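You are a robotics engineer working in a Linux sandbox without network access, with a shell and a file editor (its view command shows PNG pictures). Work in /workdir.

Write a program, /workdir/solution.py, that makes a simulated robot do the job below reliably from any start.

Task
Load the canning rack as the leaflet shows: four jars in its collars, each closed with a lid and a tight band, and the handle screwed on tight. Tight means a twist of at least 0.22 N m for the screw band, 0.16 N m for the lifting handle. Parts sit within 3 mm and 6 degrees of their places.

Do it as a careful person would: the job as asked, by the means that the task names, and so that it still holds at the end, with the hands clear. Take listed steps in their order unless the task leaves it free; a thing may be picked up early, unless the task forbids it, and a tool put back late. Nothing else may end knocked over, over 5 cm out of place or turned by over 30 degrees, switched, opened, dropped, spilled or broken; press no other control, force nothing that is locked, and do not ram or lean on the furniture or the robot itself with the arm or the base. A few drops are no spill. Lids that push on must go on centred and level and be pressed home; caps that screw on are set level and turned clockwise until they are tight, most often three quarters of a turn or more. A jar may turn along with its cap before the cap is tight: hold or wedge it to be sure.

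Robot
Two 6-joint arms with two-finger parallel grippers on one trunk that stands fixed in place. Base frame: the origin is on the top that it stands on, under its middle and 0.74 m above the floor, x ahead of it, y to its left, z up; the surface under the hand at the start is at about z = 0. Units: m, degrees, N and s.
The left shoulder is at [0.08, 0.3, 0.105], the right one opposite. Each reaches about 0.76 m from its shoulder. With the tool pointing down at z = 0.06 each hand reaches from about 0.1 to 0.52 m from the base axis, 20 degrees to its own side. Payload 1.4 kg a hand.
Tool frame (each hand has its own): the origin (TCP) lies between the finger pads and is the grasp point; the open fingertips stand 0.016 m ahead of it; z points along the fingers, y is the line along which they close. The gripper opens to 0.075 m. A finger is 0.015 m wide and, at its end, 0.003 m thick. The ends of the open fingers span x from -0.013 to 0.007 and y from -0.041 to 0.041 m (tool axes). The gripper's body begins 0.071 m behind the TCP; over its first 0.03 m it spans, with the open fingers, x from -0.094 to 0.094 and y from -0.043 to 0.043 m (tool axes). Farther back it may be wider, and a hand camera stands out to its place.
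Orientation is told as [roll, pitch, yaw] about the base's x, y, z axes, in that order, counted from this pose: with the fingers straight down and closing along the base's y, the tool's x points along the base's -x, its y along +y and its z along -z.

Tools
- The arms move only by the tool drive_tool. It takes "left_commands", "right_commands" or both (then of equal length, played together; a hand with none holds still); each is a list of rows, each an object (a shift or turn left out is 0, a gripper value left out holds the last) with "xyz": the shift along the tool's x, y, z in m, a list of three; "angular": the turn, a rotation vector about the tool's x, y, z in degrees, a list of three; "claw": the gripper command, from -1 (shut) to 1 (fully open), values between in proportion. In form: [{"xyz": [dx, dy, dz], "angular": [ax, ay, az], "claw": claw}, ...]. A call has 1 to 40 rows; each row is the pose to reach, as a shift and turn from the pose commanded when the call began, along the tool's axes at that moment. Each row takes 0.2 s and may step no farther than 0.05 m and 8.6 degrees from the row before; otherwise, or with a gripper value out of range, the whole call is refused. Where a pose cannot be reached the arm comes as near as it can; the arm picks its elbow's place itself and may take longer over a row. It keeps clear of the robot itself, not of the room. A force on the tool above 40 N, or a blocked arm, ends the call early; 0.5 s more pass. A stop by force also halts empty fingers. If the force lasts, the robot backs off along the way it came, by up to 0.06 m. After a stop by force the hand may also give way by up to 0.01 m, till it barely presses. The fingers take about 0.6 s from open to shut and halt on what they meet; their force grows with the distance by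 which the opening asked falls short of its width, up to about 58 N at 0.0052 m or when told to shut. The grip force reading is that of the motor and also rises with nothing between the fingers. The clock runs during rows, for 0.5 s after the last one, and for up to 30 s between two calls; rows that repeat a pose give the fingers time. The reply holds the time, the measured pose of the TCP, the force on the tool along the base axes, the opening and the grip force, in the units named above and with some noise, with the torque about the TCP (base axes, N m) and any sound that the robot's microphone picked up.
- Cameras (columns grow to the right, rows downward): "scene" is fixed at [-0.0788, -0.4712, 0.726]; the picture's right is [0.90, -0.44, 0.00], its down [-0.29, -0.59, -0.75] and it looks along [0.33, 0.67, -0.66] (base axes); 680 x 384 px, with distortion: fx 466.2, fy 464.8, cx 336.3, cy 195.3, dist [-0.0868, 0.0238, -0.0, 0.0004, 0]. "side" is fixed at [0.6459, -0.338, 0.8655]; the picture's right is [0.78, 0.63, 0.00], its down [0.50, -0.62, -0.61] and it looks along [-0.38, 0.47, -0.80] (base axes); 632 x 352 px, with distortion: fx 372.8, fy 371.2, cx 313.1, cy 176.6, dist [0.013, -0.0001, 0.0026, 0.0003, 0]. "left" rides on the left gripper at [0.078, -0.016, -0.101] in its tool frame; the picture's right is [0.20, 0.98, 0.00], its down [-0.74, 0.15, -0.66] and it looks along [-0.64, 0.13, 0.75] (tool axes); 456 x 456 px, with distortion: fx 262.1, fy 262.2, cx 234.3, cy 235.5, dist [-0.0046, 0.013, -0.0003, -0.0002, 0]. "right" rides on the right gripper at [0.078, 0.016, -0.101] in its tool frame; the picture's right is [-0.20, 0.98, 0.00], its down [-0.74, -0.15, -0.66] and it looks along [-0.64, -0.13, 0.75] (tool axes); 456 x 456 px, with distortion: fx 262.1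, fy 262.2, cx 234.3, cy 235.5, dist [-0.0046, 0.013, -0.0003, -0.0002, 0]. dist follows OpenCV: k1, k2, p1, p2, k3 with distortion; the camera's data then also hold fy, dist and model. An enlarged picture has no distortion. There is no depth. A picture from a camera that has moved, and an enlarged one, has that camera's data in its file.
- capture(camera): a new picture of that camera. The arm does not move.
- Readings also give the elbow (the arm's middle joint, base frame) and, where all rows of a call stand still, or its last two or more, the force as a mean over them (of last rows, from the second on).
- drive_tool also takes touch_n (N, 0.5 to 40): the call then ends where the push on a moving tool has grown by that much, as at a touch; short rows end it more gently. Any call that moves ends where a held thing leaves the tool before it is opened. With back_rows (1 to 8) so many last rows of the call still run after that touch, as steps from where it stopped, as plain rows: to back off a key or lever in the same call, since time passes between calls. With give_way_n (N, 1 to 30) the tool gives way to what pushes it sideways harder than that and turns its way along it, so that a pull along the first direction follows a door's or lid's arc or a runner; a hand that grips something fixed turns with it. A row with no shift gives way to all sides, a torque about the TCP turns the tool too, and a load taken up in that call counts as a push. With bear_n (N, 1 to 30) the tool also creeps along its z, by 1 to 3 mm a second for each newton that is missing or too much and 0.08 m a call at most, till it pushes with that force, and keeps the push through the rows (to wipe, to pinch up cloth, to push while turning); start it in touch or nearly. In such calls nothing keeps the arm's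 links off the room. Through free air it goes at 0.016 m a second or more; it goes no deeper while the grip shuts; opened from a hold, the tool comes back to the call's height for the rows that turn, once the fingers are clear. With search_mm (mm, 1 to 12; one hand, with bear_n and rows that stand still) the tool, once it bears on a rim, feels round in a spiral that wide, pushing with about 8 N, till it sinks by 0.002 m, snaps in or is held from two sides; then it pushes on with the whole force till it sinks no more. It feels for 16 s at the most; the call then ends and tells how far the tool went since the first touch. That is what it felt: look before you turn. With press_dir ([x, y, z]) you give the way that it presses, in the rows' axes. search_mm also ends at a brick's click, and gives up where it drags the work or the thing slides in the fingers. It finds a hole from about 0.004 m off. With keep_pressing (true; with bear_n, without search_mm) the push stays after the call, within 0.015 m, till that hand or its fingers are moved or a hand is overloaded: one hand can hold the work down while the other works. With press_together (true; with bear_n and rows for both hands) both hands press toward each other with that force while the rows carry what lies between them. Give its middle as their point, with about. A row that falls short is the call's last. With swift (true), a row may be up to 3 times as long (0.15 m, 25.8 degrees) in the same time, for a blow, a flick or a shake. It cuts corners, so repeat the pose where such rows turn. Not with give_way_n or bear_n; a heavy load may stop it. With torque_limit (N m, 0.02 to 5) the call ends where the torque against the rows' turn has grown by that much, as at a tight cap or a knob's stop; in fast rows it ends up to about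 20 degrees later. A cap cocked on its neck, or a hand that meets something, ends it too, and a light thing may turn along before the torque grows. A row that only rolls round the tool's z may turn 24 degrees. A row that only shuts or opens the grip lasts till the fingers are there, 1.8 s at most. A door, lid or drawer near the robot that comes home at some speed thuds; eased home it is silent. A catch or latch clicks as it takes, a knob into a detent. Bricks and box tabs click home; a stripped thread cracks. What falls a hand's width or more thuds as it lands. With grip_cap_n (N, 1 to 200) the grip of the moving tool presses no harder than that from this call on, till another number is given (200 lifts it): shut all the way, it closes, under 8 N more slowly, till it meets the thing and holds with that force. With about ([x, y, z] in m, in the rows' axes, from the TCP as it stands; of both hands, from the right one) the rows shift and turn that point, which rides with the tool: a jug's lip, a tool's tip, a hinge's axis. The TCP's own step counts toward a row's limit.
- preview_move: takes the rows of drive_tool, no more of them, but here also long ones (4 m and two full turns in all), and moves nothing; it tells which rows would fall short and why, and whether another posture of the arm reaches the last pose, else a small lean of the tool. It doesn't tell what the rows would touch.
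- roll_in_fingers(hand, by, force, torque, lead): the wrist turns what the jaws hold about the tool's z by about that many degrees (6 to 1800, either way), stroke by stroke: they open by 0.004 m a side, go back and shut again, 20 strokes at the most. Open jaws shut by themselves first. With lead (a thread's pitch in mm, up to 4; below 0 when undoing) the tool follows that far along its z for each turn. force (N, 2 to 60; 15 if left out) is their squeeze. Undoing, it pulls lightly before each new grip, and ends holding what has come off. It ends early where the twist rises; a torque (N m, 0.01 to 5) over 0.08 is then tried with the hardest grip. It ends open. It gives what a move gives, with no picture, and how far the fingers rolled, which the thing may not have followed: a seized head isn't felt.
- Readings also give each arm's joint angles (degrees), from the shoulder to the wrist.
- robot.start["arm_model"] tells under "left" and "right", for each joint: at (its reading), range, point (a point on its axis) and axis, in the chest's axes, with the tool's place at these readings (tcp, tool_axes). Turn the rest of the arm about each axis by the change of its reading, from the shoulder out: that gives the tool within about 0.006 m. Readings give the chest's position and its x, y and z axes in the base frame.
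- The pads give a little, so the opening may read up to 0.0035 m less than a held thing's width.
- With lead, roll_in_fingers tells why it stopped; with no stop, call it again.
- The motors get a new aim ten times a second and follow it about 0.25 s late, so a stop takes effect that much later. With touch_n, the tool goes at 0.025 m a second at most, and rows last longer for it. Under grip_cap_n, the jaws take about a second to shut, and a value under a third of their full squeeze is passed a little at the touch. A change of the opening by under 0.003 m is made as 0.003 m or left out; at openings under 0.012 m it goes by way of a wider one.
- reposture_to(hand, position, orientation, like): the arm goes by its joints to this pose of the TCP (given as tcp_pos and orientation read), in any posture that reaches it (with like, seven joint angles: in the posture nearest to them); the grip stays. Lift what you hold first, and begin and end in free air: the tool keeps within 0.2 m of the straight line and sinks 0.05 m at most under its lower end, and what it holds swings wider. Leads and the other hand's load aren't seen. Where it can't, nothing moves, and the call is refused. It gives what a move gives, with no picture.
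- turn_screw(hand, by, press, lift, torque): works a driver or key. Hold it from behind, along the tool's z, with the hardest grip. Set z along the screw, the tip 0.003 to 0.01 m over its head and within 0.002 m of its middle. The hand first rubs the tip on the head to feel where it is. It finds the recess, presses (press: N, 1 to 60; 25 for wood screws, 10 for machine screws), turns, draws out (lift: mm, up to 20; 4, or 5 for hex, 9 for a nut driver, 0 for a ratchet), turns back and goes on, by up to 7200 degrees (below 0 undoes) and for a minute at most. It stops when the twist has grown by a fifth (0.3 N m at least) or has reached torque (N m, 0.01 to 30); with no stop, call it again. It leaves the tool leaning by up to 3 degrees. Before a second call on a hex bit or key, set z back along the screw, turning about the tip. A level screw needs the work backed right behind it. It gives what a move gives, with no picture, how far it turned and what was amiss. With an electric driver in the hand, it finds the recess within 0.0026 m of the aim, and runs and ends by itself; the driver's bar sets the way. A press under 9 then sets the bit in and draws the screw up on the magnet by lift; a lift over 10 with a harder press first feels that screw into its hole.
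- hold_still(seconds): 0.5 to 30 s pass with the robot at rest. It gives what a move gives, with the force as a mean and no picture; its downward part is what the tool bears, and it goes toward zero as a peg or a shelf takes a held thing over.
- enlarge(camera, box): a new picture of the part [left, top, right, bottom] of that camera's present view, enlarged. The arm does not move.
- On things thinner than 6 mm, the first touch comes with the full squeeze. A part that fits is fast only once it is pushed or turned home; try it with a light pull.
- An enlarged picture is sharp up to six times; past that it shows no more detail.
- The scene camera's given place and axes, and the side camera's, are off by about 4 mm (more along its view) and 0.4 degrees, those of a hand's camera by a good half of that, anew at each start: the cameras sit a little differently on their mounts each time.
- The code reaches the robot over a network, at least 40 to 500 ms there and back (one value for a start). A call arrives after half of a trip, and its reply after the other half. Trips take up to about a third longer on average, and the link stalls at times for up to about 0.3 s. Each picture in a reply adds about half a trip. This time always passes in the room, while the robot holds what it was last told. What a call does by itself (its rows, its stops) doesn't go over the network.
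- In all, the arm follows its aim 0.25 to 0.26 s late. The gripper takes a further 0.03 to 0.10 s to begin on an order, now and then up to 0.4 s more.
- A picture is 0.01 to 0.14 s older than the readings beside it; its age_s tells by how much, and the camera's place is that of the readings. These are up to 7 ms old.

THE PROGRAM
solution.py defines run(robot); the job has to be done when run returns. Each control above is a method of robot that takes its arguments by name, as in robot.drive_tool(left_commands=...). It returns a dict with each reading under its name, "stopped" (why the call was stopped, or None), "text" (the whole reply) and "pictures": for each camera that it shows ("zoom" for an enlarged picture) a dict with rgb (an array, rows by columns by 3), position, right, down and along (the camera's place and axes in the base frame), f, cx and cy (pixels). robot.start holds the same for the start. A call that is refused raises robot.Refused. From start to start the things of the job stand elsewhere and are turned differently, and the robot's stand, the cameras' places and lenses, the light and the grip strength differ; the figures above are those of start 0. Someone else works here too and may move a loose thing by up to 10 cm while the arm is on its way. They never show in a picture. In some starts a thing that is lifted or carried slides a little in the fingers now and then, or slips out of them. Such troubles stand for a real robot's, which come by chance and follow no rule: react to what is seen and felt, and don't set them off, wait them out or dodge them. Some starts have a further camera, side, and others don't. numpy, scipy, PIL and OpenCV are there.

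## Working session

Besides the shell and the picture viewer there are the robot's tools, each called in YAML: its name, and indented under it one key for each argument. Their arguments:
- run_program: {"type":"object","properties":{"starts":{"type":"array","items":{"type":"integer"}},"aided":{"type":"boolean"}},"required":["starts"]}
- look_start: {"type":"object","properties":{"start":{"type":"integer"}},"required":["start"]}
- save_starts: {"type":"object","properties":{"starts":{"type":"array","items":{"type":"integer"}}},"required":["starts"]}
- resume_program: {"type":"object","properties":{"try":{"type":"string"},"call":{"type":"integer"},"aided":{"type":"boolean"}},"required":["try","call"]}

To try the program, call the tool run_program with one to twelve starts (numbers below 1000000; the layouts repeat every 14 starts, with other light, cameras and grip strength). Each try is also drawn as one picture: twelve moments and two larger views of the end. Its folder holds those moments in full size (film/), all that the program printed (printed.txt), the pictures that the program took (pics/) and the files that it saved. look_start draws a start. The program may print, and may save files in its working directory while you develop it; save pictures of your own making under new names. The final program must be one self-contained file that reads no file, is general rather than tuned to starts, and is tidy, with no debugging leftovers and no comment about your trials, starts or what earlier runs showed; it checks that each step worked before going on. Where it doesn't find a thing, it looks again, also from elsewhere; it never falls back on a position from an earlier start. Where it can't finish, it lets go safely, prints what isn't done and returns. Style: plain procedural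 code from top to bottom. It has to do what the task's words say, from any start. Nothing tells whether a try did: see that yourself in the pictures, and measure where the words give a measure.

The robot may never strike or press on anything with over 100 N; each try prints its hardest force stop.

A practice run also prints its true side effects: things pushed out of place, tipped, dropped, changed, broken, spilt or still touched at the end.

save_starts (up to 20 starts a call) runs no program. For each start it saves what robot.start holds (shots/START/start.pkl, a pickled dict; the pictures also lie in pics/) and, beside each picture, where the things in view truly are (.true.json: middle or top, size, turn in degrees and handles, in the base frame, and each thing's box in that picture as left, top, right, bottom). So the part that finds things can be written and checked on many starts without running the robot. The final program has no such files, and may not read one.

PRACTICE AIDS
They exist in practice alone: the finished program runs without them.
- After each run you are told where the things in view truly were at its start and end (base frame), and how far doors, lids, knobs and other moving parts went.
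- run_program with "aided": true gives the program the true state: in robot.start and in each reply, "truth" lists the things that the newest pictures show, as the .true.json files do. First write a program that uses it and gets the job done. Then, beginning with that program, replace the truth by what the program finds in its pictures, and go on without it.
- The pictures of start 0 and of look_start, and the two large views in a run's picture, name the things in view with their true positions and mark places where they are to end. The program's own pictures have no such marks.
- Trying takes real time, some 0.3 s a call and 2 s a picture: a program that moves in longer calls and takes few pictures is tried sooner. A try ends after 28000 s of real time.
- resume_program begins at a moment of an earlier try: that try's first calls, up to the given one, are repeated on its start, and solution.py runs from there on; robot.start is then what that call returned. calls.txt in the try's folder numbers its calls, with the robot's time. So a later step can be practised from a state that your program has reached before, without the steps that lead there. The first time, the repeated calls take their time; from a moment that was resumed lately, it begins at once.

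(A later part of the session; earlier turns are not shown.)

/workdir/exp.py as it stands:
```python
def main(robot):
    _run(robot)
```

```bash
cd /workdir; wc -l src/*.py; cat mk.sh; ls runs | tail -15
```

```text
    96 src/p0_head.py
   108 src/p1_kin.py
   451 src/p2_vision.py
   149 src/p3_motion.py
   306 src/p4_map.py
    97 src/p5_calib.py
   143 src/p6_survey.py
   405 src/p7_carry.py
   103 src/p7b_pass.py
   261 src/p8_screw.py
    70 src/p9_run.py
  2189 total
#!/bin/sh
# usage: mk.sh exp.py  -> dev build ; mk.sh -> final build
cd /workdir
if [ -n "$1" ]; then cat src/p*.py dev.py "$@" > solution.py; else cat src/p*.py > solution.py; fi
python3 -m py_compile solution.py
044_start38
045_start38
046_start31
047_start41
047_start42
047_start43
047_start44
047_start45
047_start46
047_start47
047_start48
047_start49
047_start50
047_start51
047_start52
```

```bash
cd /workdir; for d in runs/047_*; do echo "== $d"; grep -nE "STOP|pick_up False|put_in_slot False|sits False|let_slip|find_rack_again|SEARCH|Error|set_aside" $d/log.txt | cut -c1-170 | head -14; done; cat t70.py
```

```text
== runs/047_start41
376:[ 698 1266.3]          STOP {'bear_n': 12, 'torque_limit': 0.16} stopped in row 5 (left hand): the torque grew by the amount asked; the commanded pose is now the meas
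380:[ 705 1275.9]          STOP {'bear_n': 12, 'torque_limit': 0.28} stopped in row 6 (left hand): the torque grew by the amount asked; the commanded pose is now the meas
== runs/047_start42
97:    raise RuntimeError(f"no {kind} can be gripped without knocking something")
98:RuntimeError: no jar can be gripped without knocking something
102:[ 178  317.4] pick_up False l [265.7  35.2 136.9] q [-52.  23.  73.  82.   1.  -0.] lean 0 F [-1.0, 0.9, 0.3] M [0.01, 0.01, -0.03] w 0.0749 g 0.0
213:[ 322  528.3] set_aside
336:[ 580  978.1] set_aside
383:[ 676 1138.3]   set_aside
428:[ 773 1343.3]          STOP {'bear_n': 12, 'torque_limit': 0.16} stopped in row 35 (left hand): the torque grew by the amount asked; the commanded pose is now the mea
432:[ 780 1359.1]          STOP {'bear_n': 12, 'torque_limit': 0.28} stopped in row 9 (left hand): the torque grew by the amount asked; the commanded pose is now the meas
== runs/047_start43
228:[ 378  778.2] set_aside
400:[ 697 1517.9]          STOP {'bear_n': 12, 'torque_limit': 0.16} stopped in row 30 (left hand): the torque grew by the amount asked; the commanded pose is now the mea
404:[ 704 1534.5]          STOP {'bear_n': 12, 'torque_limit': 0.28} stopped in row 7 (left hand): the torque grew by the amount asked; the commanded pose is now the meas
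== runs/047_start44
348:[ 628  996.5]   set_aside
393:[ 720 1200.4]          STOP {'bear_n': 12, 'torque_limit': 0.16} stopped in row 32 (right hand): the torque grew by the amount asked; the commanded pose is now the me
397:[ 728 1214.3]          STOP {'bear_n': 12, 'torque_limit': 0.28} stopped in row 4 (right hand): the torque grew by the amount asked; the commanded pose is now the mea
== runs/047_start45
266:[ 448  749.8] set_aside
349:[ 609 1034.7]   set_aside
395:[ 695 1225.4]          STOP {'bear_n': 12, 'torque_limit': 0.16} stopped in row 32 (left hand): the torque grew by the amount asked; the commanded pose is now the mea
399:[ 704 1242.7]          STOP {'bear_n': 12, 'torque_limit': 0.28} stopped in row 9 (left hand): the torque grew by the amount asked; the commanded pose is now the meas
== runs/047_start46
67:[ 158  294.5] set_aside
93:[ 206  381.9]        STOP {} stopped in row 7 (left hand): the held thing left the tool; the commanded pose is now the measured one
94:[ 206  381.9]   let_slip l [ 74.2 -61.7 134.3] q [-81.  19.  79.  78.   0. -90.] lean 0 F [0.8, 1.0, -0.1] M [-0.03, -0.01, 0.0] w 0.0233 g 0.1
95:[ 209  387.8] pick_up False l [ 71.3  10.1 170.2] q [-88.   0.  92.  68.   0.  -1.] lean 15 F [0.7, 3.5, -2.9] M [-0.06, 0.03, 0.02] w 0.075 g 0.0
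100:[ 224  428.5]   set_aside
325:[ 608 1117.3] set_aside
409:[ 775 1480.3]          STOP {'bear_n': 12, 'torque_limit': 0.16} stopped in row 35 (left hand): the torque grew by the amount asked; the commanded pose is now the mea
413:[ 782 1497.6]          STOP {'bear_n': 12, 'torque_limit': 0.28} stopped in row 10 (left hand): the torque grew by the amount asked; the commanded pose is now the mea
== runs/047_start47
47:[ 130  268.0]        STOP {} stopped in row 7 (right hand): the held thing left the tool; the commanded pose is now the measured one
48:[ 130  268.0]   let_slip r [ 338.1 -155.3  134.8] q [27. 19. 79. 81. -1. -1.] lean 0 F [-2.7, -0.6, -1.0] M [0.02, -0.02, 0.02] w 0.0439 g 0.0
49:[ 133  271.3]     find_rack_again
52:[ 135  275.2] pick_up False r [ 154.5 -115.   170.8] q [ 62. -17. 107.  75.  -1.  -2.] lean 15 F [1.5, 0.6, -0.1] M [0.03, 0.03, 0.04] w 0.0747 g 0.0
71:[ 160  329.6] SEARCH jar
92:[ 204  422.2] pick_up False r [175.3  19.4 134.9] q [ 76.  20.  78.  82.  -1. -59.] lean 0 F [-0.1, 1.4, 1.5] M [-0.02, 0.0, -0.02] w 0.0745 g 0.0
93:[ 204  422.2] SEARCH jar
96:[ 226  475.6] pick_up False r [181.9  21.5 134.5] q [ 71.  26.  69.  85.  -1. -15.] lean 0 F [-1.6, -4.1, -1.9] M [0.01, 0.01, -0.02] w 0.0745 g 0.1
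97:[ 226  475.6] SEARCH jar
100:[ 248  527.8] pick_up False r [182.   20.5 136.2] q [ 70.  26.  69.  85.  -1. -15.] lean 0 F [-1.7, -5.0, -2.3] M [0.0, 0.01, -0.06] w 0.0745 g 0.1
101:[ 248  527.8] SEARCH jar
104:[ 270  578.3] pick_up False r [179.4  17.8 133.5] q [ 62.  12.  89.  79.  -1. 104.] lean 0 F [-1.4, -3.6, -1.0] M [-0.02, 0.01, -0.03] w 0.0745 g 0.1
105:[ 270  578.3] SEARCH jar
120:    raise RuntimeError(f"no {kind} can be gripped without knocking something")
== runs/047_start48
66:[ 156  288.9] pick_up False l [201.1 249.7 134.6] q [-16. -17. 117.  80.  -0. -10.] lean 0 F [-1.1, 0.8, -2.2] M [-0.03, -0.04, -0.03] w 0.0751 g 0.1
307:[ 532  969.1] set_aside
392:[ 707 1332.1]          STOP {'bear_n': 12, 'torque_limit': 0.16} stopped in row 4 (left hand): the torque grew by the amount asked; the commanded pose is now the meas
396:[ 715 1343.5]          STOP {'bear_n': 12, 'torque_limit': 0.28} stopped in row 5 (left hand): the torque grew by the amount asked; the commanded pose is now the meas
== runs/047_start49
85:[ 191  354.3] set_aside
98:[ 220  407.0]   find_rack_again
113:[ 238  435.3]     find_rack_again
181:[ 324  585.4] SEARCH lid
398:[ 792 1518.7]          STOP {'bear_n': 12, 'torque_limit': 0.16} stopped in row 5 (left hand): the torque grew by the amount asked; the commanded pose is now the meas
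402:[ 801 1532.0]          STOP {'bear_n': 12, 'torque_limit': 0.28} stopped in row 6 (left hand): the torque grew by the amount asked; the commanded pose is now the meas
== runs/047_start50
28:[ 102  183.9] pick_up False r [ 162.9 -174.1  136.4] q [ 48. -15. 114.  81.  -1.   7.] lean 0 F [1.3, 1.0, 2.3] M [0.0, 0.02, -0.02] w 0.0751 g 0.1
31:[ 104  192.6] pick_up False r [ 124.  -135.6  134.5] q [ 70. -11. 112.  80.  -0.  -4.] lean 0 F [-2.2, -1.5, -2.3] M [-0.09, -0.02, -0.07] w 0.0751 g 0.0
72:[ 162  288.8]        STOP {} stopped in row 6 (left hand): the held thing left the tool; the commanded pose is now the measured one
73:[ 162  288.8]   let_slip l [422.4 223.6 119. ] q [-18.  20.  83.  80.  -0. 105.] lean 0 F [-2.3, 1.0, -0.4] M [0.0, 0.01, 0.05] w 0.02 g 0.1
74:[ 165  294.3] pick_up False l [352.4 239.5 170.4] q [-11.   4.  89.  75.   0.  -0.] lean 15 F [1.8, -0.6, 0.6] M [0.0, -0.01, -0.03] w 0.0747 g 0.1
314:[ 544  908.0] set_aside
397:[ 707 1222.4]          STOP {'bear_n': 12, 'torque_limit': 0.16} stopped in row 35 (left hand): the torque grew by the amount asked; the commanded pose is now the mea
401:[ 714 1235.6]          STOP {'bear_n': 12, 'torque_limit': 0.28} stopped in row 4 (left hand): the torque grew by the amount asked; the commanded pose is now the meas
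== runs/047_start51
227:[ 377  650.2] set_aside
348:[ 612 1102.5]   set_aside
393:[ 699 1311.0]          STOP {'bear_n': 12, 'torque_limit': 0.16} stopped in row 31 (left hand): the torque grew by the amount asked; the commanded pose is now the mea
397:[ 706 1326.1]          STOP {'bear_n': 12, 'torque_limit': 0.28} stopped in row 9 (left hand): the torque grew by the amount asked; the commanded pose is now the meas
== runs/047_start52
30:[  95  170.4]        STOP {} stopped in row 6 (right hand): the held thing left the tool; the commanded pose is now the measured one
31:[  95  170.4]   let_slip r [ 315.7 -464.5  119.1] q [-32.  18.  85.  80.   3.   3.] lean 0 F [0.4, -0.5, -0.1] M [-0.02, 0.0, 0.0] w 0.032 g 0.0
32:[  98  173.5] pick_up False r [ 256.9 -427.7  169.5] q [-31. -10. 103.  75.   3.   3.] lean 15 F [2.2, 0.0, 1.4] M [-0.01, -0.01, -0.06] w 0.0749 g 0.0
78:[ 164  289.3]   find_rack_again
279:[ 472  802.9] set_aside
362:[ 642 1106.3]   set_aside
407:[ 728 1317.1]          STOP {'bear_n': 12, 'torque_limit': 0.16} stopped in row 30 (right hand): the torque grew by the amount asked; the commanded pose is now the me
411:[ 735 1332.2]          STOP {'bear_n': 12, 'torque_limit': 0.28} stopped in row 8 (right hand): the torque grew by the amount asked; the commanded pose is now the mea
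import pickle,glob,sys,numpy as np
def wrap(a): return (a+180)%360-180
for d in sorted(glob.glob('runs/%s_start*'%sys.argv[1])):
    seq={}
    for f in sorted(glob.glob(d+'/views/*_fit.pkl')):
        v=pickle.load(open(f,'rb'))
        if v['part']['kind']!='band' or v['T'] is None: continue
        p=v['part']['place']
        if not 0.05<p[2]<0.066: continue
        def near(n):
            c=[t for t in v['truth'] if t['name'].startswith(n)]
            return min(c,key=lambda t:np.linalg.norm((v['T'][0]+v['T'][1]@np.array(t['centre'])-p)[:2])) if c else None
        b,j,l=near('screw'),near('curr'),near('seal')
        if not(b and j and l): continue
        key=next((k for k in seq if np.hypot(k[0]-p[0],k[1]-p[1])<0.025),(p[0],p[1]))
        seq.setdefault(key,[]).append((b['yaw'],j['yaw'],b['centre'][2],l['centre'][2],p[2],np.hypot(l['centre'][0]-j['centre'][0],l['centre'][1]-j['centre'][1])))
    for k,s in seq.items():
        rel=0;out=[]
        for a,b in zip(s,s[1:]):
            db=(b[0]-a[0]); db=-((-db+15)%360-15); dj=(b[1]-a[1]); dj=-((-dj+15)%360-15)
            if abs(db)<2 and abs(dj)<2: continue
            rel+=db-dj; out.append(f"{-db:.0f}/{-dj:.0f}:{-rel:.0f}@{b[2]*1000:.0f}({b[4]*1000+7:.1f})")
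        print(d[-2:],'lid',s[0][3],s[-1][3],' '.join(out[:9]))
```

```bash
cd /workdir; sed -n 40,200p runs/047_start47/log.txt | cut -c1-190
```

```text
[ 120  246.0]     fit jar@[ 233.6 -102.8    4. ] sc 0.56 err [-1.6 -0.2  0. ] tilt 0 yaw 164.0 moved [0.9 0.6 0. ]
[ 120  246.0]   sits True
[ 120  246.0] put_in_slot True
[ 120  246.0] CKPT 120 ['collar', 'collar', 'collar', 'jar']
[ 120  246.0] errand jar [ 339.6 -156.     0. ] r [ 339.6 -156.    45. ] q [27. 21. 97. 62. -1. -1.] lean 0 slot 1 cpu 4.5
[ 125  257.7]   fit jar@[ 338.7 -156.     0. ] sc 0.66 err [-1.5 -0.5  0. ] tilt 0 yaw 92.0 moved [ 0.5 -0.3  0. ]
[ 125  257.7]   fit upturned jar@[ 340.5 -156.     0. ] sc 0.29 err [ 0.3 -0.4  0. ] tilt 0 yaw 92.0 moved [ 2.3 -0.2  0. ]
[ 130  268.0]        STOP {} stopped in row 7 (right hand): the held thing left the tool; the commanded pose is now the measured one
[ 130  268.0]   let_slip r [ 338.1 -155.3  134.8] q [27. 19. 79. 81. -1. -1.] lean 0 F [-2.7, -0.6, -1.0] M [0.02, -0.02, 0.02] w 0.0439 g 0.0
[ 133  271.3]     find_rack_again
[ 135  275.2]       track_rack [174.  -79.5   0. ] [-0.2 -1. ]
[ 135  275.2]     rack [174.  -79.5   0. ]
[ 135  275.2] pick_up False r [ 154.5 -115.   170.8] q [ 62. -17. 107.  75.  -1.  -2.] lean 15 F [1.5, 0.6, -0.1] M [0.03, 0.03, 0.04] w 0.0747 g 0.0
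[ 135  275.2] CKPT 135 ['collar', 'collar', 'collar', 'jar']
[ 135  275.2] errand jar [354.2 127.3   0. ] l [354.2 127.3  45. ] q [-32.  27.  89.  64.   0.  15.] lean 0 slot 0 cpu 3.9
[ 141  299.4]   fit jar@[355.  128.4   0. ] sc 0.70 err [-1.2  0.9  0. ] tilt 0 yaw 105.0 moved [ 0.7 -0.3  0. ]
[ 141  299.4]   fit upturned jar@[353.7 130.4   0. ] sc 0.32 err [-2.5  2.9  0. ] tilt 0 yaw 105.0 moved [-0.6  1.7  0. ]
[ 146  310.2] pick_up True l [356.8 127.6 133.8] q [-32.  26.  70.  83.   1.  15.] lean 1 F [-0.5, 0.4, -2.7] M [-0.02, 0.03, 0.03] w 0.0547 g 24.4
[ 146  310.2]     carry [[255.0, 111.0], [105.0, 45.0]]
[ 148  312.7]   track_rack [174. -75.   0.] [-0.2  3.5]
[ 149  312.7]   fit collar@[196.5 -15.    0. ] sc 0.56 moved [-0.3 -0.6  0. ]
[ 150  315.7]   held [ 0.  0. 45.]
[ 151  315.7]     fit jar@[197.9 -17.7  88.1] sc 0.30 err [ 0.9 -0.3 -1.9] tilt 0 yaw 79.0 moved [ 0.6  0.6 -0.1]
[ 151  315.7]     fit jar@[197.9 -20.6  85.5] sc 0.27 err [ 0.9 -3.2 -4.5] tilt 0 yaw 79.0 moved [-0.2 -0.5 -0.8]
[ 151  315.7]     fit jar@[197.  -17.   90.1] sc 0.42 err [-0.   0.4  0.1] tilt 0 yaw 79.0 moved [ 0.4 -0.6 -0.1]
[ 151  315.7]   held [-0.7  0.2 45.1]
[ 152  317.9]   lower to l [196.  -14.4  49.1] q [-66.  27.  88.  65.   1.   1.] lean 0
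[ 157  326.1]   left -0.5 l [196.3 -15.1  48.6] q [-66.  27.  88.  64.   1.   1.] lean 0 F [-2.3, 3.9, -0.1] M [-0.04, -0.02, 0.01] w 0.0547 g 24.2
[ 160  329.6]     fit jar@[196.5 -15.5   4. ] sc 0.51 err [-0.6  1.1  0. ] tilt 0 yaw 79.0 moved [ 0.1 -0.5  0. ]
[ 160  329.6]   sits True
[ 160  329.6] put_in_slot True
[ 160  329.6] SEARCH jar
[ 178  366.4] CKPT 178 ['jar', 'collar', 'collar', 'jar']
[ 178  366.4] errand jar [60.6 83.4  0. ] r [60.6 83.4 45. ] q [83. 25. 90. 64. -1. 88.] lean 0 slot 2 cpu 4.1
[ 184  384.8]   fit jar@[61.7 84.1  0. ] sc 0.69 err [0.5 0.6 0. ] tilt 0 yaw -6.0 moved [0.2 0.4 0. ]
[ 184  384.8]   fit upturned jar@[59.3 83.8  0. ] sc 0.29 err [-1.9  0.3  0. ] tilt 0 yaw -6.0 moved [-2.3  0.1  0. ]
[ 190  396.4] pick_up True r [ 62.7  83.1 133.5] q [82. 24. 72. 83. -1. 88.] lean 0 F [-1.1, -2.9, -3.5] M [0.03, 0.03, -0.04] w 0.0555 g 20.9
[ 190  396.4]     carry [[-35.0, 189.0], [68.0, -76.0], [-27.0, -106.0]]
[ 192  400.7]   track_rack [174.2 -78.6   0. ] [ 0.  -0.1]
[ 193  400.7]   fit collar@[ 150.7 -140.5    0. ] sc 0.58 moved [-0.1 -1.4  0. ]
[ 194  403.8]   held [ 0.  0. 45.]
[ 195  403.8]     fit jar@[ 151.2 -134.7   90.8] sc 0.38 err [ 0.1 -0.1 -1.2] tilt 0 yaw 29.0 moved [-0.1  0.1 -0.3]
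[ 195  403.8]     fit jar@[ 152.4 -134.7   87.9] sc 0.26 err [ 1.2 -0.1 -4.1] tilt 0 yaw 29.0 moved [-0.7 -0.9  0.8]
[ 195  403.8]     fit jar@[ 151.2 -134.7   90.8] sc 0.38 err [ 0.1 -0.1 -1.2] tilt 0 yaw 29.0 moved [-0.1  0.1 -0.3]
[ 195  403.8]   held [ 0.   0.1 45.3]
[ 196  406.1]   lower to r [ 150.8 -140.6   49.3] q [ 54.  -8. 129.  59.  -1.  24.] lean 0
[ 199  411.7]   left -1.4 r [ 152.2 -140.5   48. ] q [ 53.  -8. 129.  59.  -1.  24.] lean 0 F [1.5, 0.8, 1.8] M [-0.05, 0.09, -0.01] w 0.0555 g 21.1
[ 202  415.2]     fit jar@[ 150.9 -140.5    4. ] sc 0.47 err [-1.2  0.   0. ] tilt 0 yaw 29.0 moved [ 0.2 -0.1  0. ]
[ 202  415.2]   sits True
[ 202  415.2] put_in_slot True
[ 202  415.2] CKPT 202 ['jar', 'collar', 'jar', 'jar']
[ 202  415.2] errand upturned jar [176.5  20.4  -0. ] r [176.5  20.4  45. ] q [ 76.  21.  96.  62.  -1. -59.] lean 0 slot 1 cpu 2.1
[ 204  422.2] pick_up False r [175.3  19.4 134.9] q [ 76.  20.  78.  82.  -1. -59.] lean 0 F [-0.1, 1.4, 1.5] M [-0.02, 0.0, -0.02] w 0.0745 g 0.0
[ 204  422.2] SEARCH jar
[ 223  464.6] CKPT 223 ['jar', 'collar', 'jar', 'jar']
[ 223  464.6] errand upturned jar [181.6  22.1  -0. ] r [181.6  22.1  45. ] q [ 71.  27.  89.  64.  -1. -15.] lean 0 slot 1 cpu 1.8
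[ 226  475.6] pick_up False r [181.9  21.5 134.5] q [ 71.  26.  69.  85.  -1. -15.] lean 0 F [-1.6, -4.1, -1.9] M [0.01, 0.01, -0.02] w 0.0745 g 0.1
[ 226  475.6] SEARCH jar
[ 245  516.3] CKPT 245 ['jar', 'collar', 'jar', 'jar']
[ 245  516.3] errand upturned jar [181.5  22.2  -0. ] r [181.5  22.2  45. ] q [ 71.  27.  89.  64.  -1. -15.] lean 0 slot 1 cpu 2.2
[ 248  527.8] pick_up False r [182.   20.5 136.2] q [ 70.  26.  69.  85.  -1. -15.] lean 0 F [-1.7, -5.0, -2.3] M [0.0, 0.01, -0.06] w 0.0745 g 0.1
[ 248  527.8] SEARCH jar
[ 267  568.3] CKPT 267 ['jar', 'collar', 'jar', 'jar']
[ 267  568.3] errand upturned jar [177.1  20.1  -0. ] r [177.1  20.1  45. ] q [ 62.  14. 106.  59.  -1. 104.] lean 0 slot 1 cpu 2.0
[ 270  578.3] pick_up False r [179.4  17.8 133.5] q [ 62.  12.  89.  79.  -1. 104.] lean 0 F [-1.4, -3.6, -1.0] M [-0.02, 0.01, -0.03] w 0.0745 g 0.1
[ 270  578.3] SEARCH jar
[ 289  618.2] CKPT 289 ['jar', 'collar', 'jar', 'jar']
[ 289  618.2] 
    try: _step(world)
         ~~~~~^^^^^^^
  File "solution.py", line 2148, in take_next_step
    fill_slot(world, kind)
    ~~~~~~~~~^^^^^^^^^^^^^
  File "solution.py", line 1747, in fill_slot
    part, arm, pose, slot = next_errand(world, kind, parts, slots)
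                            ~~~~~~~~~~~^^^^^^^^^^^^^^^^^^^^^^^^^^^
  File "solution.py", line 2264, in g
    try: r=f(*a,**k)
           ~^^^^^^^^
  File "solution.py", line 1442, in next_errand
    raise RuntimeError(f"no {kind} can be gripped without knocking something")
RuntimeError: no jar can be gripped without knocking something

[ 290  623.7] SEARCH jar
[ 308  655.6] CKPT 308 ['jar', 'collar', 'jar', 'jar']
[ 308  655.6] 
    try: _step(world)
         ~~~~~^^^^^^^
  File "solution.py", line 2148, in take_next_step
    fill_slot(world, kind)
    ~~~~~~~~~^^^^^^^^^^^^^
  File "solution.py", line 1747, in fill_slot
    part, arm, pose, slot = next_errand(world, kind, parts, slots)
                            ~~~~~~~~~~~^^^^^^^^^^^^^^^^^^^^^^^^^^^
  File "solution.py", line 2264, in g
    try: r=f(*a,**k)
           ~^^^^^^^^
  File "solution.py", line 1442, in next_errand
    raise RuntimeError(f"no {kind} can be gripped without knocking something")
RuntimeError: no jar can be gripped without knocking something

[ 309  661.3] SEARCH jar
[ 352  746.4] CKPT 352 ['jar', 'collar', 'jar', 'jar']
[ 352  746.4] stand_up fallen jar@[ 220.9 -191.5   28. ] sc 0.50 ax [-0.15, -0.989, 0.0] err [-0.1 -0.6  0. ] tilt 90 yaw -8.0
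[ 359  764.6]     fit fallen jar@[ 218.  -192.7   28. ] sc 0.39 ax [-0.125, -0.992, 0.0] err [-2.2 -1.9  0. ] tilt 90 yaw -8.0 moved [ 1.4 -0.6  0. ]
[ 363  771.9]     settle left 2.0
[ 365  777.0]   pick_up True r [ 262.7 -280.4  122.3] q [ -19.  -11.  119.   84.  -44. -107.] lean 45 F [-0.7, 1.8, -2.7] M [0.01, -0.02, -0.05] w 0.0553 g 21.2
[ 365  777.0]   set_aside
[ 365  777.0]       carry [[2.0, -222.0], [-234.0, -439.0]]
[ 367  786.4]     lower to r [ 178.1 -575.6   44.7] q [-93.  24. 111.  62. -38.  63.] lean 42
[ 372  794.0]     left 2.3 r [ 180.6 -574.6   47. ] q [-93.  24. 111.  62. -39.  63.] lean 43 F [-1.5, 2.0, 3.4] M [-0.04, 0.03, 0.04] w 0.0553 g 21.8
[ 375  798.9] CKPT 375 ['jar', 'collar', 'jar', 'jar']
[ 375  798.9] errand jar [ 185.  -572.6    0. ] r [ 185.  -572.6   45. ] q [-65.  18. 101.  61.   0.  -0.] lean 0 slot 1 cpu 1.7
[ 380  811.4]   fit jar@[ 183.4 -575.2    0. ] sc 0.67 err [-2.8 -0.7  0. ] tilt 0 yaw 88.0 moved [-0.3  0.1  0. ]
[ 380  811.4]   fit upturned jar@[ 183.7 -576.1    0. ] sc 0.34 err [-2.5 -1.6  0. ] tilt 0 yaw 88.0 moved [-0.1 -0.9  0. ]
[ 384  820.5] pick_up True r [ 182.5 -577.3  133.6] q [-65.  17.  82.  81.   0.  -1.] lean 0 F [-1.5, 1.8, -3.4] M [0.0, 0.01, -0.04] w 0.0554 g 21.1
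[ 384  820.5]     carry [[-192.0, -461.0], [-99.0, -106.0], [-26.0, -14.0]]
[ 386  826.3]   track_rack [171.6 -79.7   0. ] [-2.6 -1.2]
[ 387  826.3]   fit collar@[112.  -56.7   0. ] sc 0.64 moved [ 0.9 -0.3  0. ]
[ 388  829.5]   held [ 0.  0. 45.]
[ 389  829.5]     fit jar@[114.4 -55.1  90.8] sc 0.33 err [-0.8 -0.4 -1.2] tilt 1 yaw -177.0 moved [-1.1 -0.7  2.2]
[ 389  829.5]     fit jar@[116.5 -53.1  86.1] sc 0.28 err [ 1.3  1.6 -5.9] tilt 1 yaw -177.0 moved [-0.8  0.2 -0.5]
[ 389  829.5]     fit jar@[116.  -53.9  87.1] sc 0.29 err [ 0.9  0.8 -4.9] tilt 1 yaw -177.0 moved [ 2.2  1.5 -3.4]
[ 389  829.5]   held [-2.7  0.2 48.4]
[ 390  831.8]   lower to r [109.8 -58.2  52.4] q [ 71.   3. 117.  59.  -1.  41.] lean 0
[ 396  841.2]   left -2.9 r [111.  -55.9  49.5] q [ 71.   4. 117.  58.  -1.  41.] lean 1 F [1.8, 1.1, -0.1] M [-0.02, 0.0, 0.0] w 0.0549 g 22.4
[ 399  844.8]     fit jar@[112.3 -55.7   4. ] sc 0.54 err [-0.9 -0.1  0. ] tilt 0 yaw 178.0 moved [0.3 0.1 0. ]
[ 399  844.8]   sits True
[ 399  844.8] put_in_slot True
[ 399  844.8] CKPT 399 ['jar', 'jar', 'jar', 'jar']
[ 399  844.8] errand lid [ 271.4 -452.5   24. ] r [ 271.4 -452.5   36.5] q [-36.  11. 113.  56.  -0.  -0.] lean 0 slot 2 cpu 6.0
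[ 404  860.2]   fit lid@[ 272.3 -451.8   24. ] sc 0.74 err [-1.8 -0.2 -0. ] tilt 0 yaw -90.0 moved [0.4 0.1 0. ]
[ 404  860.2]   fit lid@[ 272.1 -451.5   24.8] sc 0.77 err [-2.1 -0.   0.8] tilt 0 yaw -90.0 moved [0.1 0.3 0.8]
[ 404  860.2]   fit upturned lid@[ 272.8 -452.2   24. ] sc 0.28 err [-1.4 -0.7 -0. ] tilt 0 yaw -90.0 moved [ 0.8 -0.4  0. ]
[ 404  860.2]   fit upturned lid@[ 267.3 -448.    29.1] sc 0.24 err [-6.9  3.5  5.1] tilt 0 yaw -90.0 moved [-4.6  3.8  5.1]
[ 404  860.2]   fit lid@[ 285.7 -466.1    0. ] sc 0.20 err [ 11.5 -14.5 -24. ] tilt 0 yaw -90.0 moved [ 3.2 -3.7  0. ]
[ 408  868.7] pick_up True r [ 272.3 -451.7  118.3] q [-35.   8.  97.  75.   0.  -0.] lean 0 F [-2.0, 1.9, -1.9] M [-0.07, -0.03, 0.02] w 0.0455 g 12.8
[ 408  868.7]     carry [[-56.0, -382.0], [2.0, -87.0]]
[ 409  872.6]          STOP {} stopped in row 11 (right hand): the held thing left the tool; the commanded pose is now the measured one
[ 409  872.6]   let_slip r [ 255.3 -205.8  121.3] q [ 27.  -2. 107.  75.  -1. -12.] lean 0 F [-0.3, -0.3, 0.5] M [-0.03, -0.01, -0.01] w 0.0306 g 0.0
[ 412  876.0] put_in_slot False
[ 412  876.0] CKPT 412 ['jar', 'jar', 'jar', 'jar']
[ 412  876.0] errand lid [ 271.2 -368.8   24. ] r [ 271.2 -368.8   36.5] q [-18.   3. 122.  55.  -0.  -1.] lean 0 slot 2 cpu 4.8
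[ 417  889.7]   fit lid@[ 272.5 -367.5   24. ] sc 0.73 err [-1.7  0.  -0. ] tilt 0 yaw -90.0 moved [0.2 0.3 0. ]
[ 417  889.7]   fit lid@[ 272.2 -367.3   24.7] sc 0.76 err [-2.   0.2  0.7] tilt 0 yaw -90.0 moved [-0.1  0.5  0.7]
[ 417  889.7]   fit upturned lid@[ 273.  -367.8   24. ] sc 0.29 err [-1.2 -0.3 -0. ] tilt 0 yaw -90.0 moved [0.7 0.  0. ]
[ 417  889.7]   fit upturned lid@[ 272.2 -367.3   25.9] sc 0.43 err [-2.   0.2  1.9] tilt 0 yaw -90.0 moved [-0.1  0.5  1.9]
[ 417  889.7]   fit lid@[ 288.1 -373.7    0. ] sc 0.18 err [ 13.9  -6.1 -24. ] tilt 0 yaw -90.0 moved [2.7 0.7 0. ]
[ 423  900.3] pick_up True r [ 273.  -367.4  116.8] q [-18.   0. 106.  74.  -0.  -0.] lean 0 F [0.0, -0.7, -1.0] M [0.03, -0.05, 0.03] w 0.0458 g 14.5
[ 423  900.3]     carry [[-21.0, -305.0], [2.0, -87.0]]
[ 425  903.9]   track_rack [174.2 -80.7   0. ] [ 0.  -2.1]
[ 426  903.9]   fit jar@[ 152.1 -141.2    4. ] sc 0.50 err [-0.1 -0.7  0. ] tilt 0 yaw 29.0 moved [-0.1  0.4  0. ]
[ 427  907.1]   held [ 0.   0.  12.5]
[ 428  907.1]     fit lid@[ 149.4 -138.9  103.3] sc 0.42 ax [-0.03, -0.058, 0.998] err [ 0.2  1.6 -2.7] tilt 0 yaw -11.0 moved [-1.  -1.7  2.9]
[ 428  907.1]     fit lid@[ 148.3 -140.1  105.9] sc 0.45 ax [-0.008, -0.019, 1.0] err [-0.9  0.4 -0.1] tilt 0 yaw -11.0 moved [-0.1  0.7 -0.5]
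[ 428  907.1]     fit lid@[ 147.7 -140.9  107.1] sc 0.46 err [-1.4 -0.3  1.1] tilt 0 yaw -11.0 moved [-0.7 -0.   0.7]
[ 428  907.1]   held [ 0.3  0.6 11.8]
[ 429  909.4]   lower to r [ 152.8 -141.2   77.8] q [ 59.  -9. 123.  66.  -1.  -3.] lean 0
[ 436  918.9]   left 5.2 r [ 151.4 -141.7   83. ] q [ 59.  -9. 122.  67.  -1.  -3.] lean 0 F [-0.8, -2.1, -1.3] M [0.07, 0.04, 0.04] w 0.0458 g 14.8
[ 439  922.0]     fit lid@[ 151.1 -141.    66.1] sc 0.75 err [-0.  -0.5  0.1] tilt 0 yaw -11.0 moved [0.  0.2 0.1]
[ 439  922.0]   sits True
```

```bash
cd /workdir; python3 t70.py 047 2>&1 | cut -c1-200; python3 t82.py 047 2>&1 | tail -30 | cut -c1-200
```

```text
41 lid 0.068 0.067 239/5:234@67(66.8) 233/14:453@64(63.9) 162/161:454@64(64.4)
41 lid 0.068 0.067 241/2:239@67(66.2) 238/24:453@64(63.7) 102/101:454@64(64.1)
41 lid 0.068 0.067 236/6:230@67(66.1) 234/12:452@64(63.9) 109/107:454@64(63.9)
41 lid 0.068 0.068 235/8:227@67(65.8) 230/7:450@64(63.6) 117/114:453@64(63.8)
42 lid 0.068 0.067 237/3:234@67(66.4) 239/20:453@64(63.8) 147/147:453@64(63.9)
42 lid 0.069 0.067 228/-13:241@67(66.3) 254/43:452@64(64.4) 167/167:452@64(64.1)
42 lid 0.068 0.067 246/7:239@67(65.8) 238/25:452@64(63.9) 114/113:453@64(63.6)
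42 lid 0.068 0.067 242/4:238@67(66.2) 241/26:453@64(64.0) 114/113:454@64(63.7)
43 lid 0.068 0.067 240/4:236@67(65.6) 238/20:454@64(63.6) 109/109:454@64(63.7)
43 lid 0.068 0.068 240/5:235@67(66.5) 239/21:453@64(64.1) 124/124:453@64(63.7)
43 lid 0.068 0.067 243/3:240@67(66.2) 242/28:454@64(63.9) 110/110:454@64(63.8)
43 lid 0.068 0.067 243/8:235@67(66.4) 245/28:452@64(63.9) 120/119:453@64(64.1)
44 lid 0.068 0.067 118/3:115@68(67.9) 120/1:234@67(66.8) 120/0:354@65(65.3) 120/22:452@64(64.4) 120/119:453@64(64.6) 120/119:454@64(64.2)
44 lid 0.068 0.067 249/1:248@67(66.1) 254/49:453@64(64.0) 104/104:453@64(63.9)
44 lid 0.068 0.067 244/7:237@67(66.1) 239/23:453@64(63.9) 113/113:453@64(63.9)
44 lid 0.068 0.067 245/6:239@67(66.0) 245/31:453@64(63.5) 119/118:454@64(63.7)
45 lid 0.068 0.067 244/7:237@67(65.8) 242/27:452@64(64.0) 109/109:452@64(63.9)
45 lid 0.068 0.067 247/2:245@67(66.1) 246/39:452@64(63.9) 114/112:454@64(63.6)
45 lid 0.068 0.067 249/8:241@67(65.7) 251/39:453@64(63.4) 113/113:453@64(63.7)
45 lid 0.068 0.067 245/6:239@67(65.9) 248/34:453@64(63.9) 114/114:453@64(63.3)
46 lid 0.068 0.067 245/7:238@67(66.2) 241/26:453@64(63.2) 119/119:453@64(63.6)
46 lid 0.068 0.067 242/2:240@67(66.3) 243/31:452@64(63.7) 158/157:453@64(64.0)
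46 lid 0.068 0.067 241/6:235@67(66.4) 243/25:453@64(63.8) 116/116:453@64(63.8)
46 lid 0.068 0.067 234/8:226@67(65.8) 237/11:452@64(63.6) 115/114:453@64(63.3)
47 lid 0.068 0.067 238/2:236@67(66.0) 233/16:453@64(64.0) 118/117:454@64(63.7)
47 lid 0.068 0.067 59/0:59@69(68.9) 59/0:118@68(68.3) 59/0:177@67(67.5) 59/0:236@67(67.4) 54/0:290@66(66.4) 60/0:350@66(65.8) 60/0:410@65(64.7) 59/16:453@64(64.4) 59/59:453@64(64.4)
47 lid 0.068 0.067 247/3:244@67(66.1) 248/40:452@64(63.9) 119/118:453@64(64.9)
47 lid 0.068 0.067 240/4:236@67(65.9) 239/22:453@64(63.5) 111/111:453@64(63.5)
48 lid 0.068 0.067 242/6:236@67(66.2) 241/24:453@64(63.9) 114/114:453@64(64.1)
48 lid 0.068 0.068 236/4:232@67(66.0) 240/19:453@64(63.7) 115/114:454@64(63.3)
48 lid 0.068 0.067 235/4:231@67(66.7) 234/12:453@64(64.2) 135/134:454@64(63.9)
48 lid 0.068 0.067 239/6:233@67(66.6) 238/19:452@64(64.0) 143/143:452@64(63.9)
49 lid 0.068 0.067 235/6:229@67(66.5) 227/5:451@64(63.8) 136/134:453@64(63.8)
49 lid 0.068 0.067 245/6:239@67(66.4) 239/26:452@64(63.8) 109/108:453@64(63.9)
49 lid 0.068 0.068 235/7:228@67(65.9) 237/12:453@64(63.8) 121/120:454@64(63.4)
49 lid 0.068 0.067 234/6:228@67(66.3) 232/7:453@64(64.1) 133/133:453@64(64.4)
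50 lid 0.068 0.067 244/7:237@67(66.6) 235/20:452@64(64.3) 132/130:454@64(64.1)
50 lid 0.068 0.067 244/1:243@67(65.6) 237/27:453@64(63.2) 109/108:454@64(63.5)
50 lid 0.068 0.067 236/5:231@67(66.3) 239/17:453@64(63.9) 114/114:453@64(63.8)
50 lid 0.068 0.067 239/4:235@67(65.9) 239/21:453@64(63.5) 106/105:454@64(63.6)
51 lid 0.068 0.067 240/1:239@67(66.4) 239/25:453@64(64.1) 111/110:454@64(63.4)
51 lid 0.068 0.067 245/8:237@67(65.7) 247/31:453@64(63.5) 110/109:454@64(63.4)
51 lid 0.068 0.067 244/7:237@67(66.1) 241/25:453@64(63.8) 108/108:453@64(64.0)
51 lid 0.068 0.067 242/3:239@67(66.1) 239/25:453@64(63.5) 108/107:454@64(63.5)
52 lid 0.068 0.067 250/9:241@67(66.1) 253/41:453@64(63.8) 105/104:454@64(63.4)
52 lid 0.068 0.067 244/1:243@67(66.3) 250/40:453@64(63.9) 113/113:453@64(63.9)
52 lid 0.068 0.067 240/5:235@67(66.3) 239/21:453@64(63.9) 140/138:455@64(63.8)
52 lid 0.068 0.067 238/4:234@67(66.0) 239/21:452@64(64.1) 112/111:453@64(64.4)
047_start41 T off 1 t0 z84 h11 t0 0 | T off 1 t0 z84 h12 t0 0 | T off 0 t0 z84 h12 t0 0 | T off 1 t0 z78 h13 t0 0 END []
047_start42 T off 0 t0 z83 h14 t0 1 | T off 4 t4 z84 h11 t0 1 | T off 1 t0 z83 h11 t0 0 | T off 1 t0 z83 h10 t0 1 END []
047_start43 T off 0 t0 z83 h15 t0 1 | T off 1 t0 z82 h11 t0 0 | T off 1 t0 z82 h10 t0 0 | T off 1 t0 z83 h13 t0 0 END []
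047_start44 T off 0 t0 z81 h11 t0 1 | T off 1 t0 z85 h12 t0 1 | T off 0 t0 z78 h11 t0 1 | T off 1 t0 z81 h11 t0 1 END []
047_start45 T off 1 t0 z84 h12 t0 0 | T off 1 t0 z78 h14 t0 1 | T off 1 t0 z84 h12 t0 1 | T off 0 t0 z84 h13 t0 1 END []
047_start46 T off 1 t0 z85 h12 t0 0 | T off 3 t6 z84 h10 t0 0 | T off 1 t0 z80 h12 t0 0 | T off 1 t0 z85 h11 t0 1 END []
047_start47 T off 1 t0 z83 h12 t0 0 | T off 1 t0 z85 h11 t0 0 | T off 3 t5 z85 h21 t0 9 | T off 4 t5 z83 h21 t0 8 END []
047_start48 T off 1 t0 z83 h16 t0 1 | T off 1 t0 z84 h11 t0 1 | T off 1 t0 z85 h11 t0 1 | T off 1 t0 z84 h10 t0 0 END []
047_start49 T off 0 t0 z84 h11 t0 1 | T off 1 t0 z84 h10 t0 1 | T off 1 t0 z83 h10 t0 1 | T off 1 t0 z83 h12 t0 1 END []
047_start50 T off 1 t0 z85 h17 t0 5 | T off 1 t0 z84 h15 t0 1 | T off 0 t0 z77 h11 t0 0 | T off 1 t0 z84 h12 t0 1 END []
047_start51 T off 1 t0 z83 h10 t0 1 | T off 1 t0 z84 h10 t0 1 | T off 0 t0 z83 h19 t0 0 | T off 0 t0 z83 h13 t0 1 END []
047_start52 T off 1 t0 z83 h12 t0 0 | T off 1 t0 z84 h11 t0 0 | T off 0 t0 z78 h12 t0 0 | T off 1 t0 z84 h12 t0 1 END []
48 0.08333333333333333 0.08333333333333333
```

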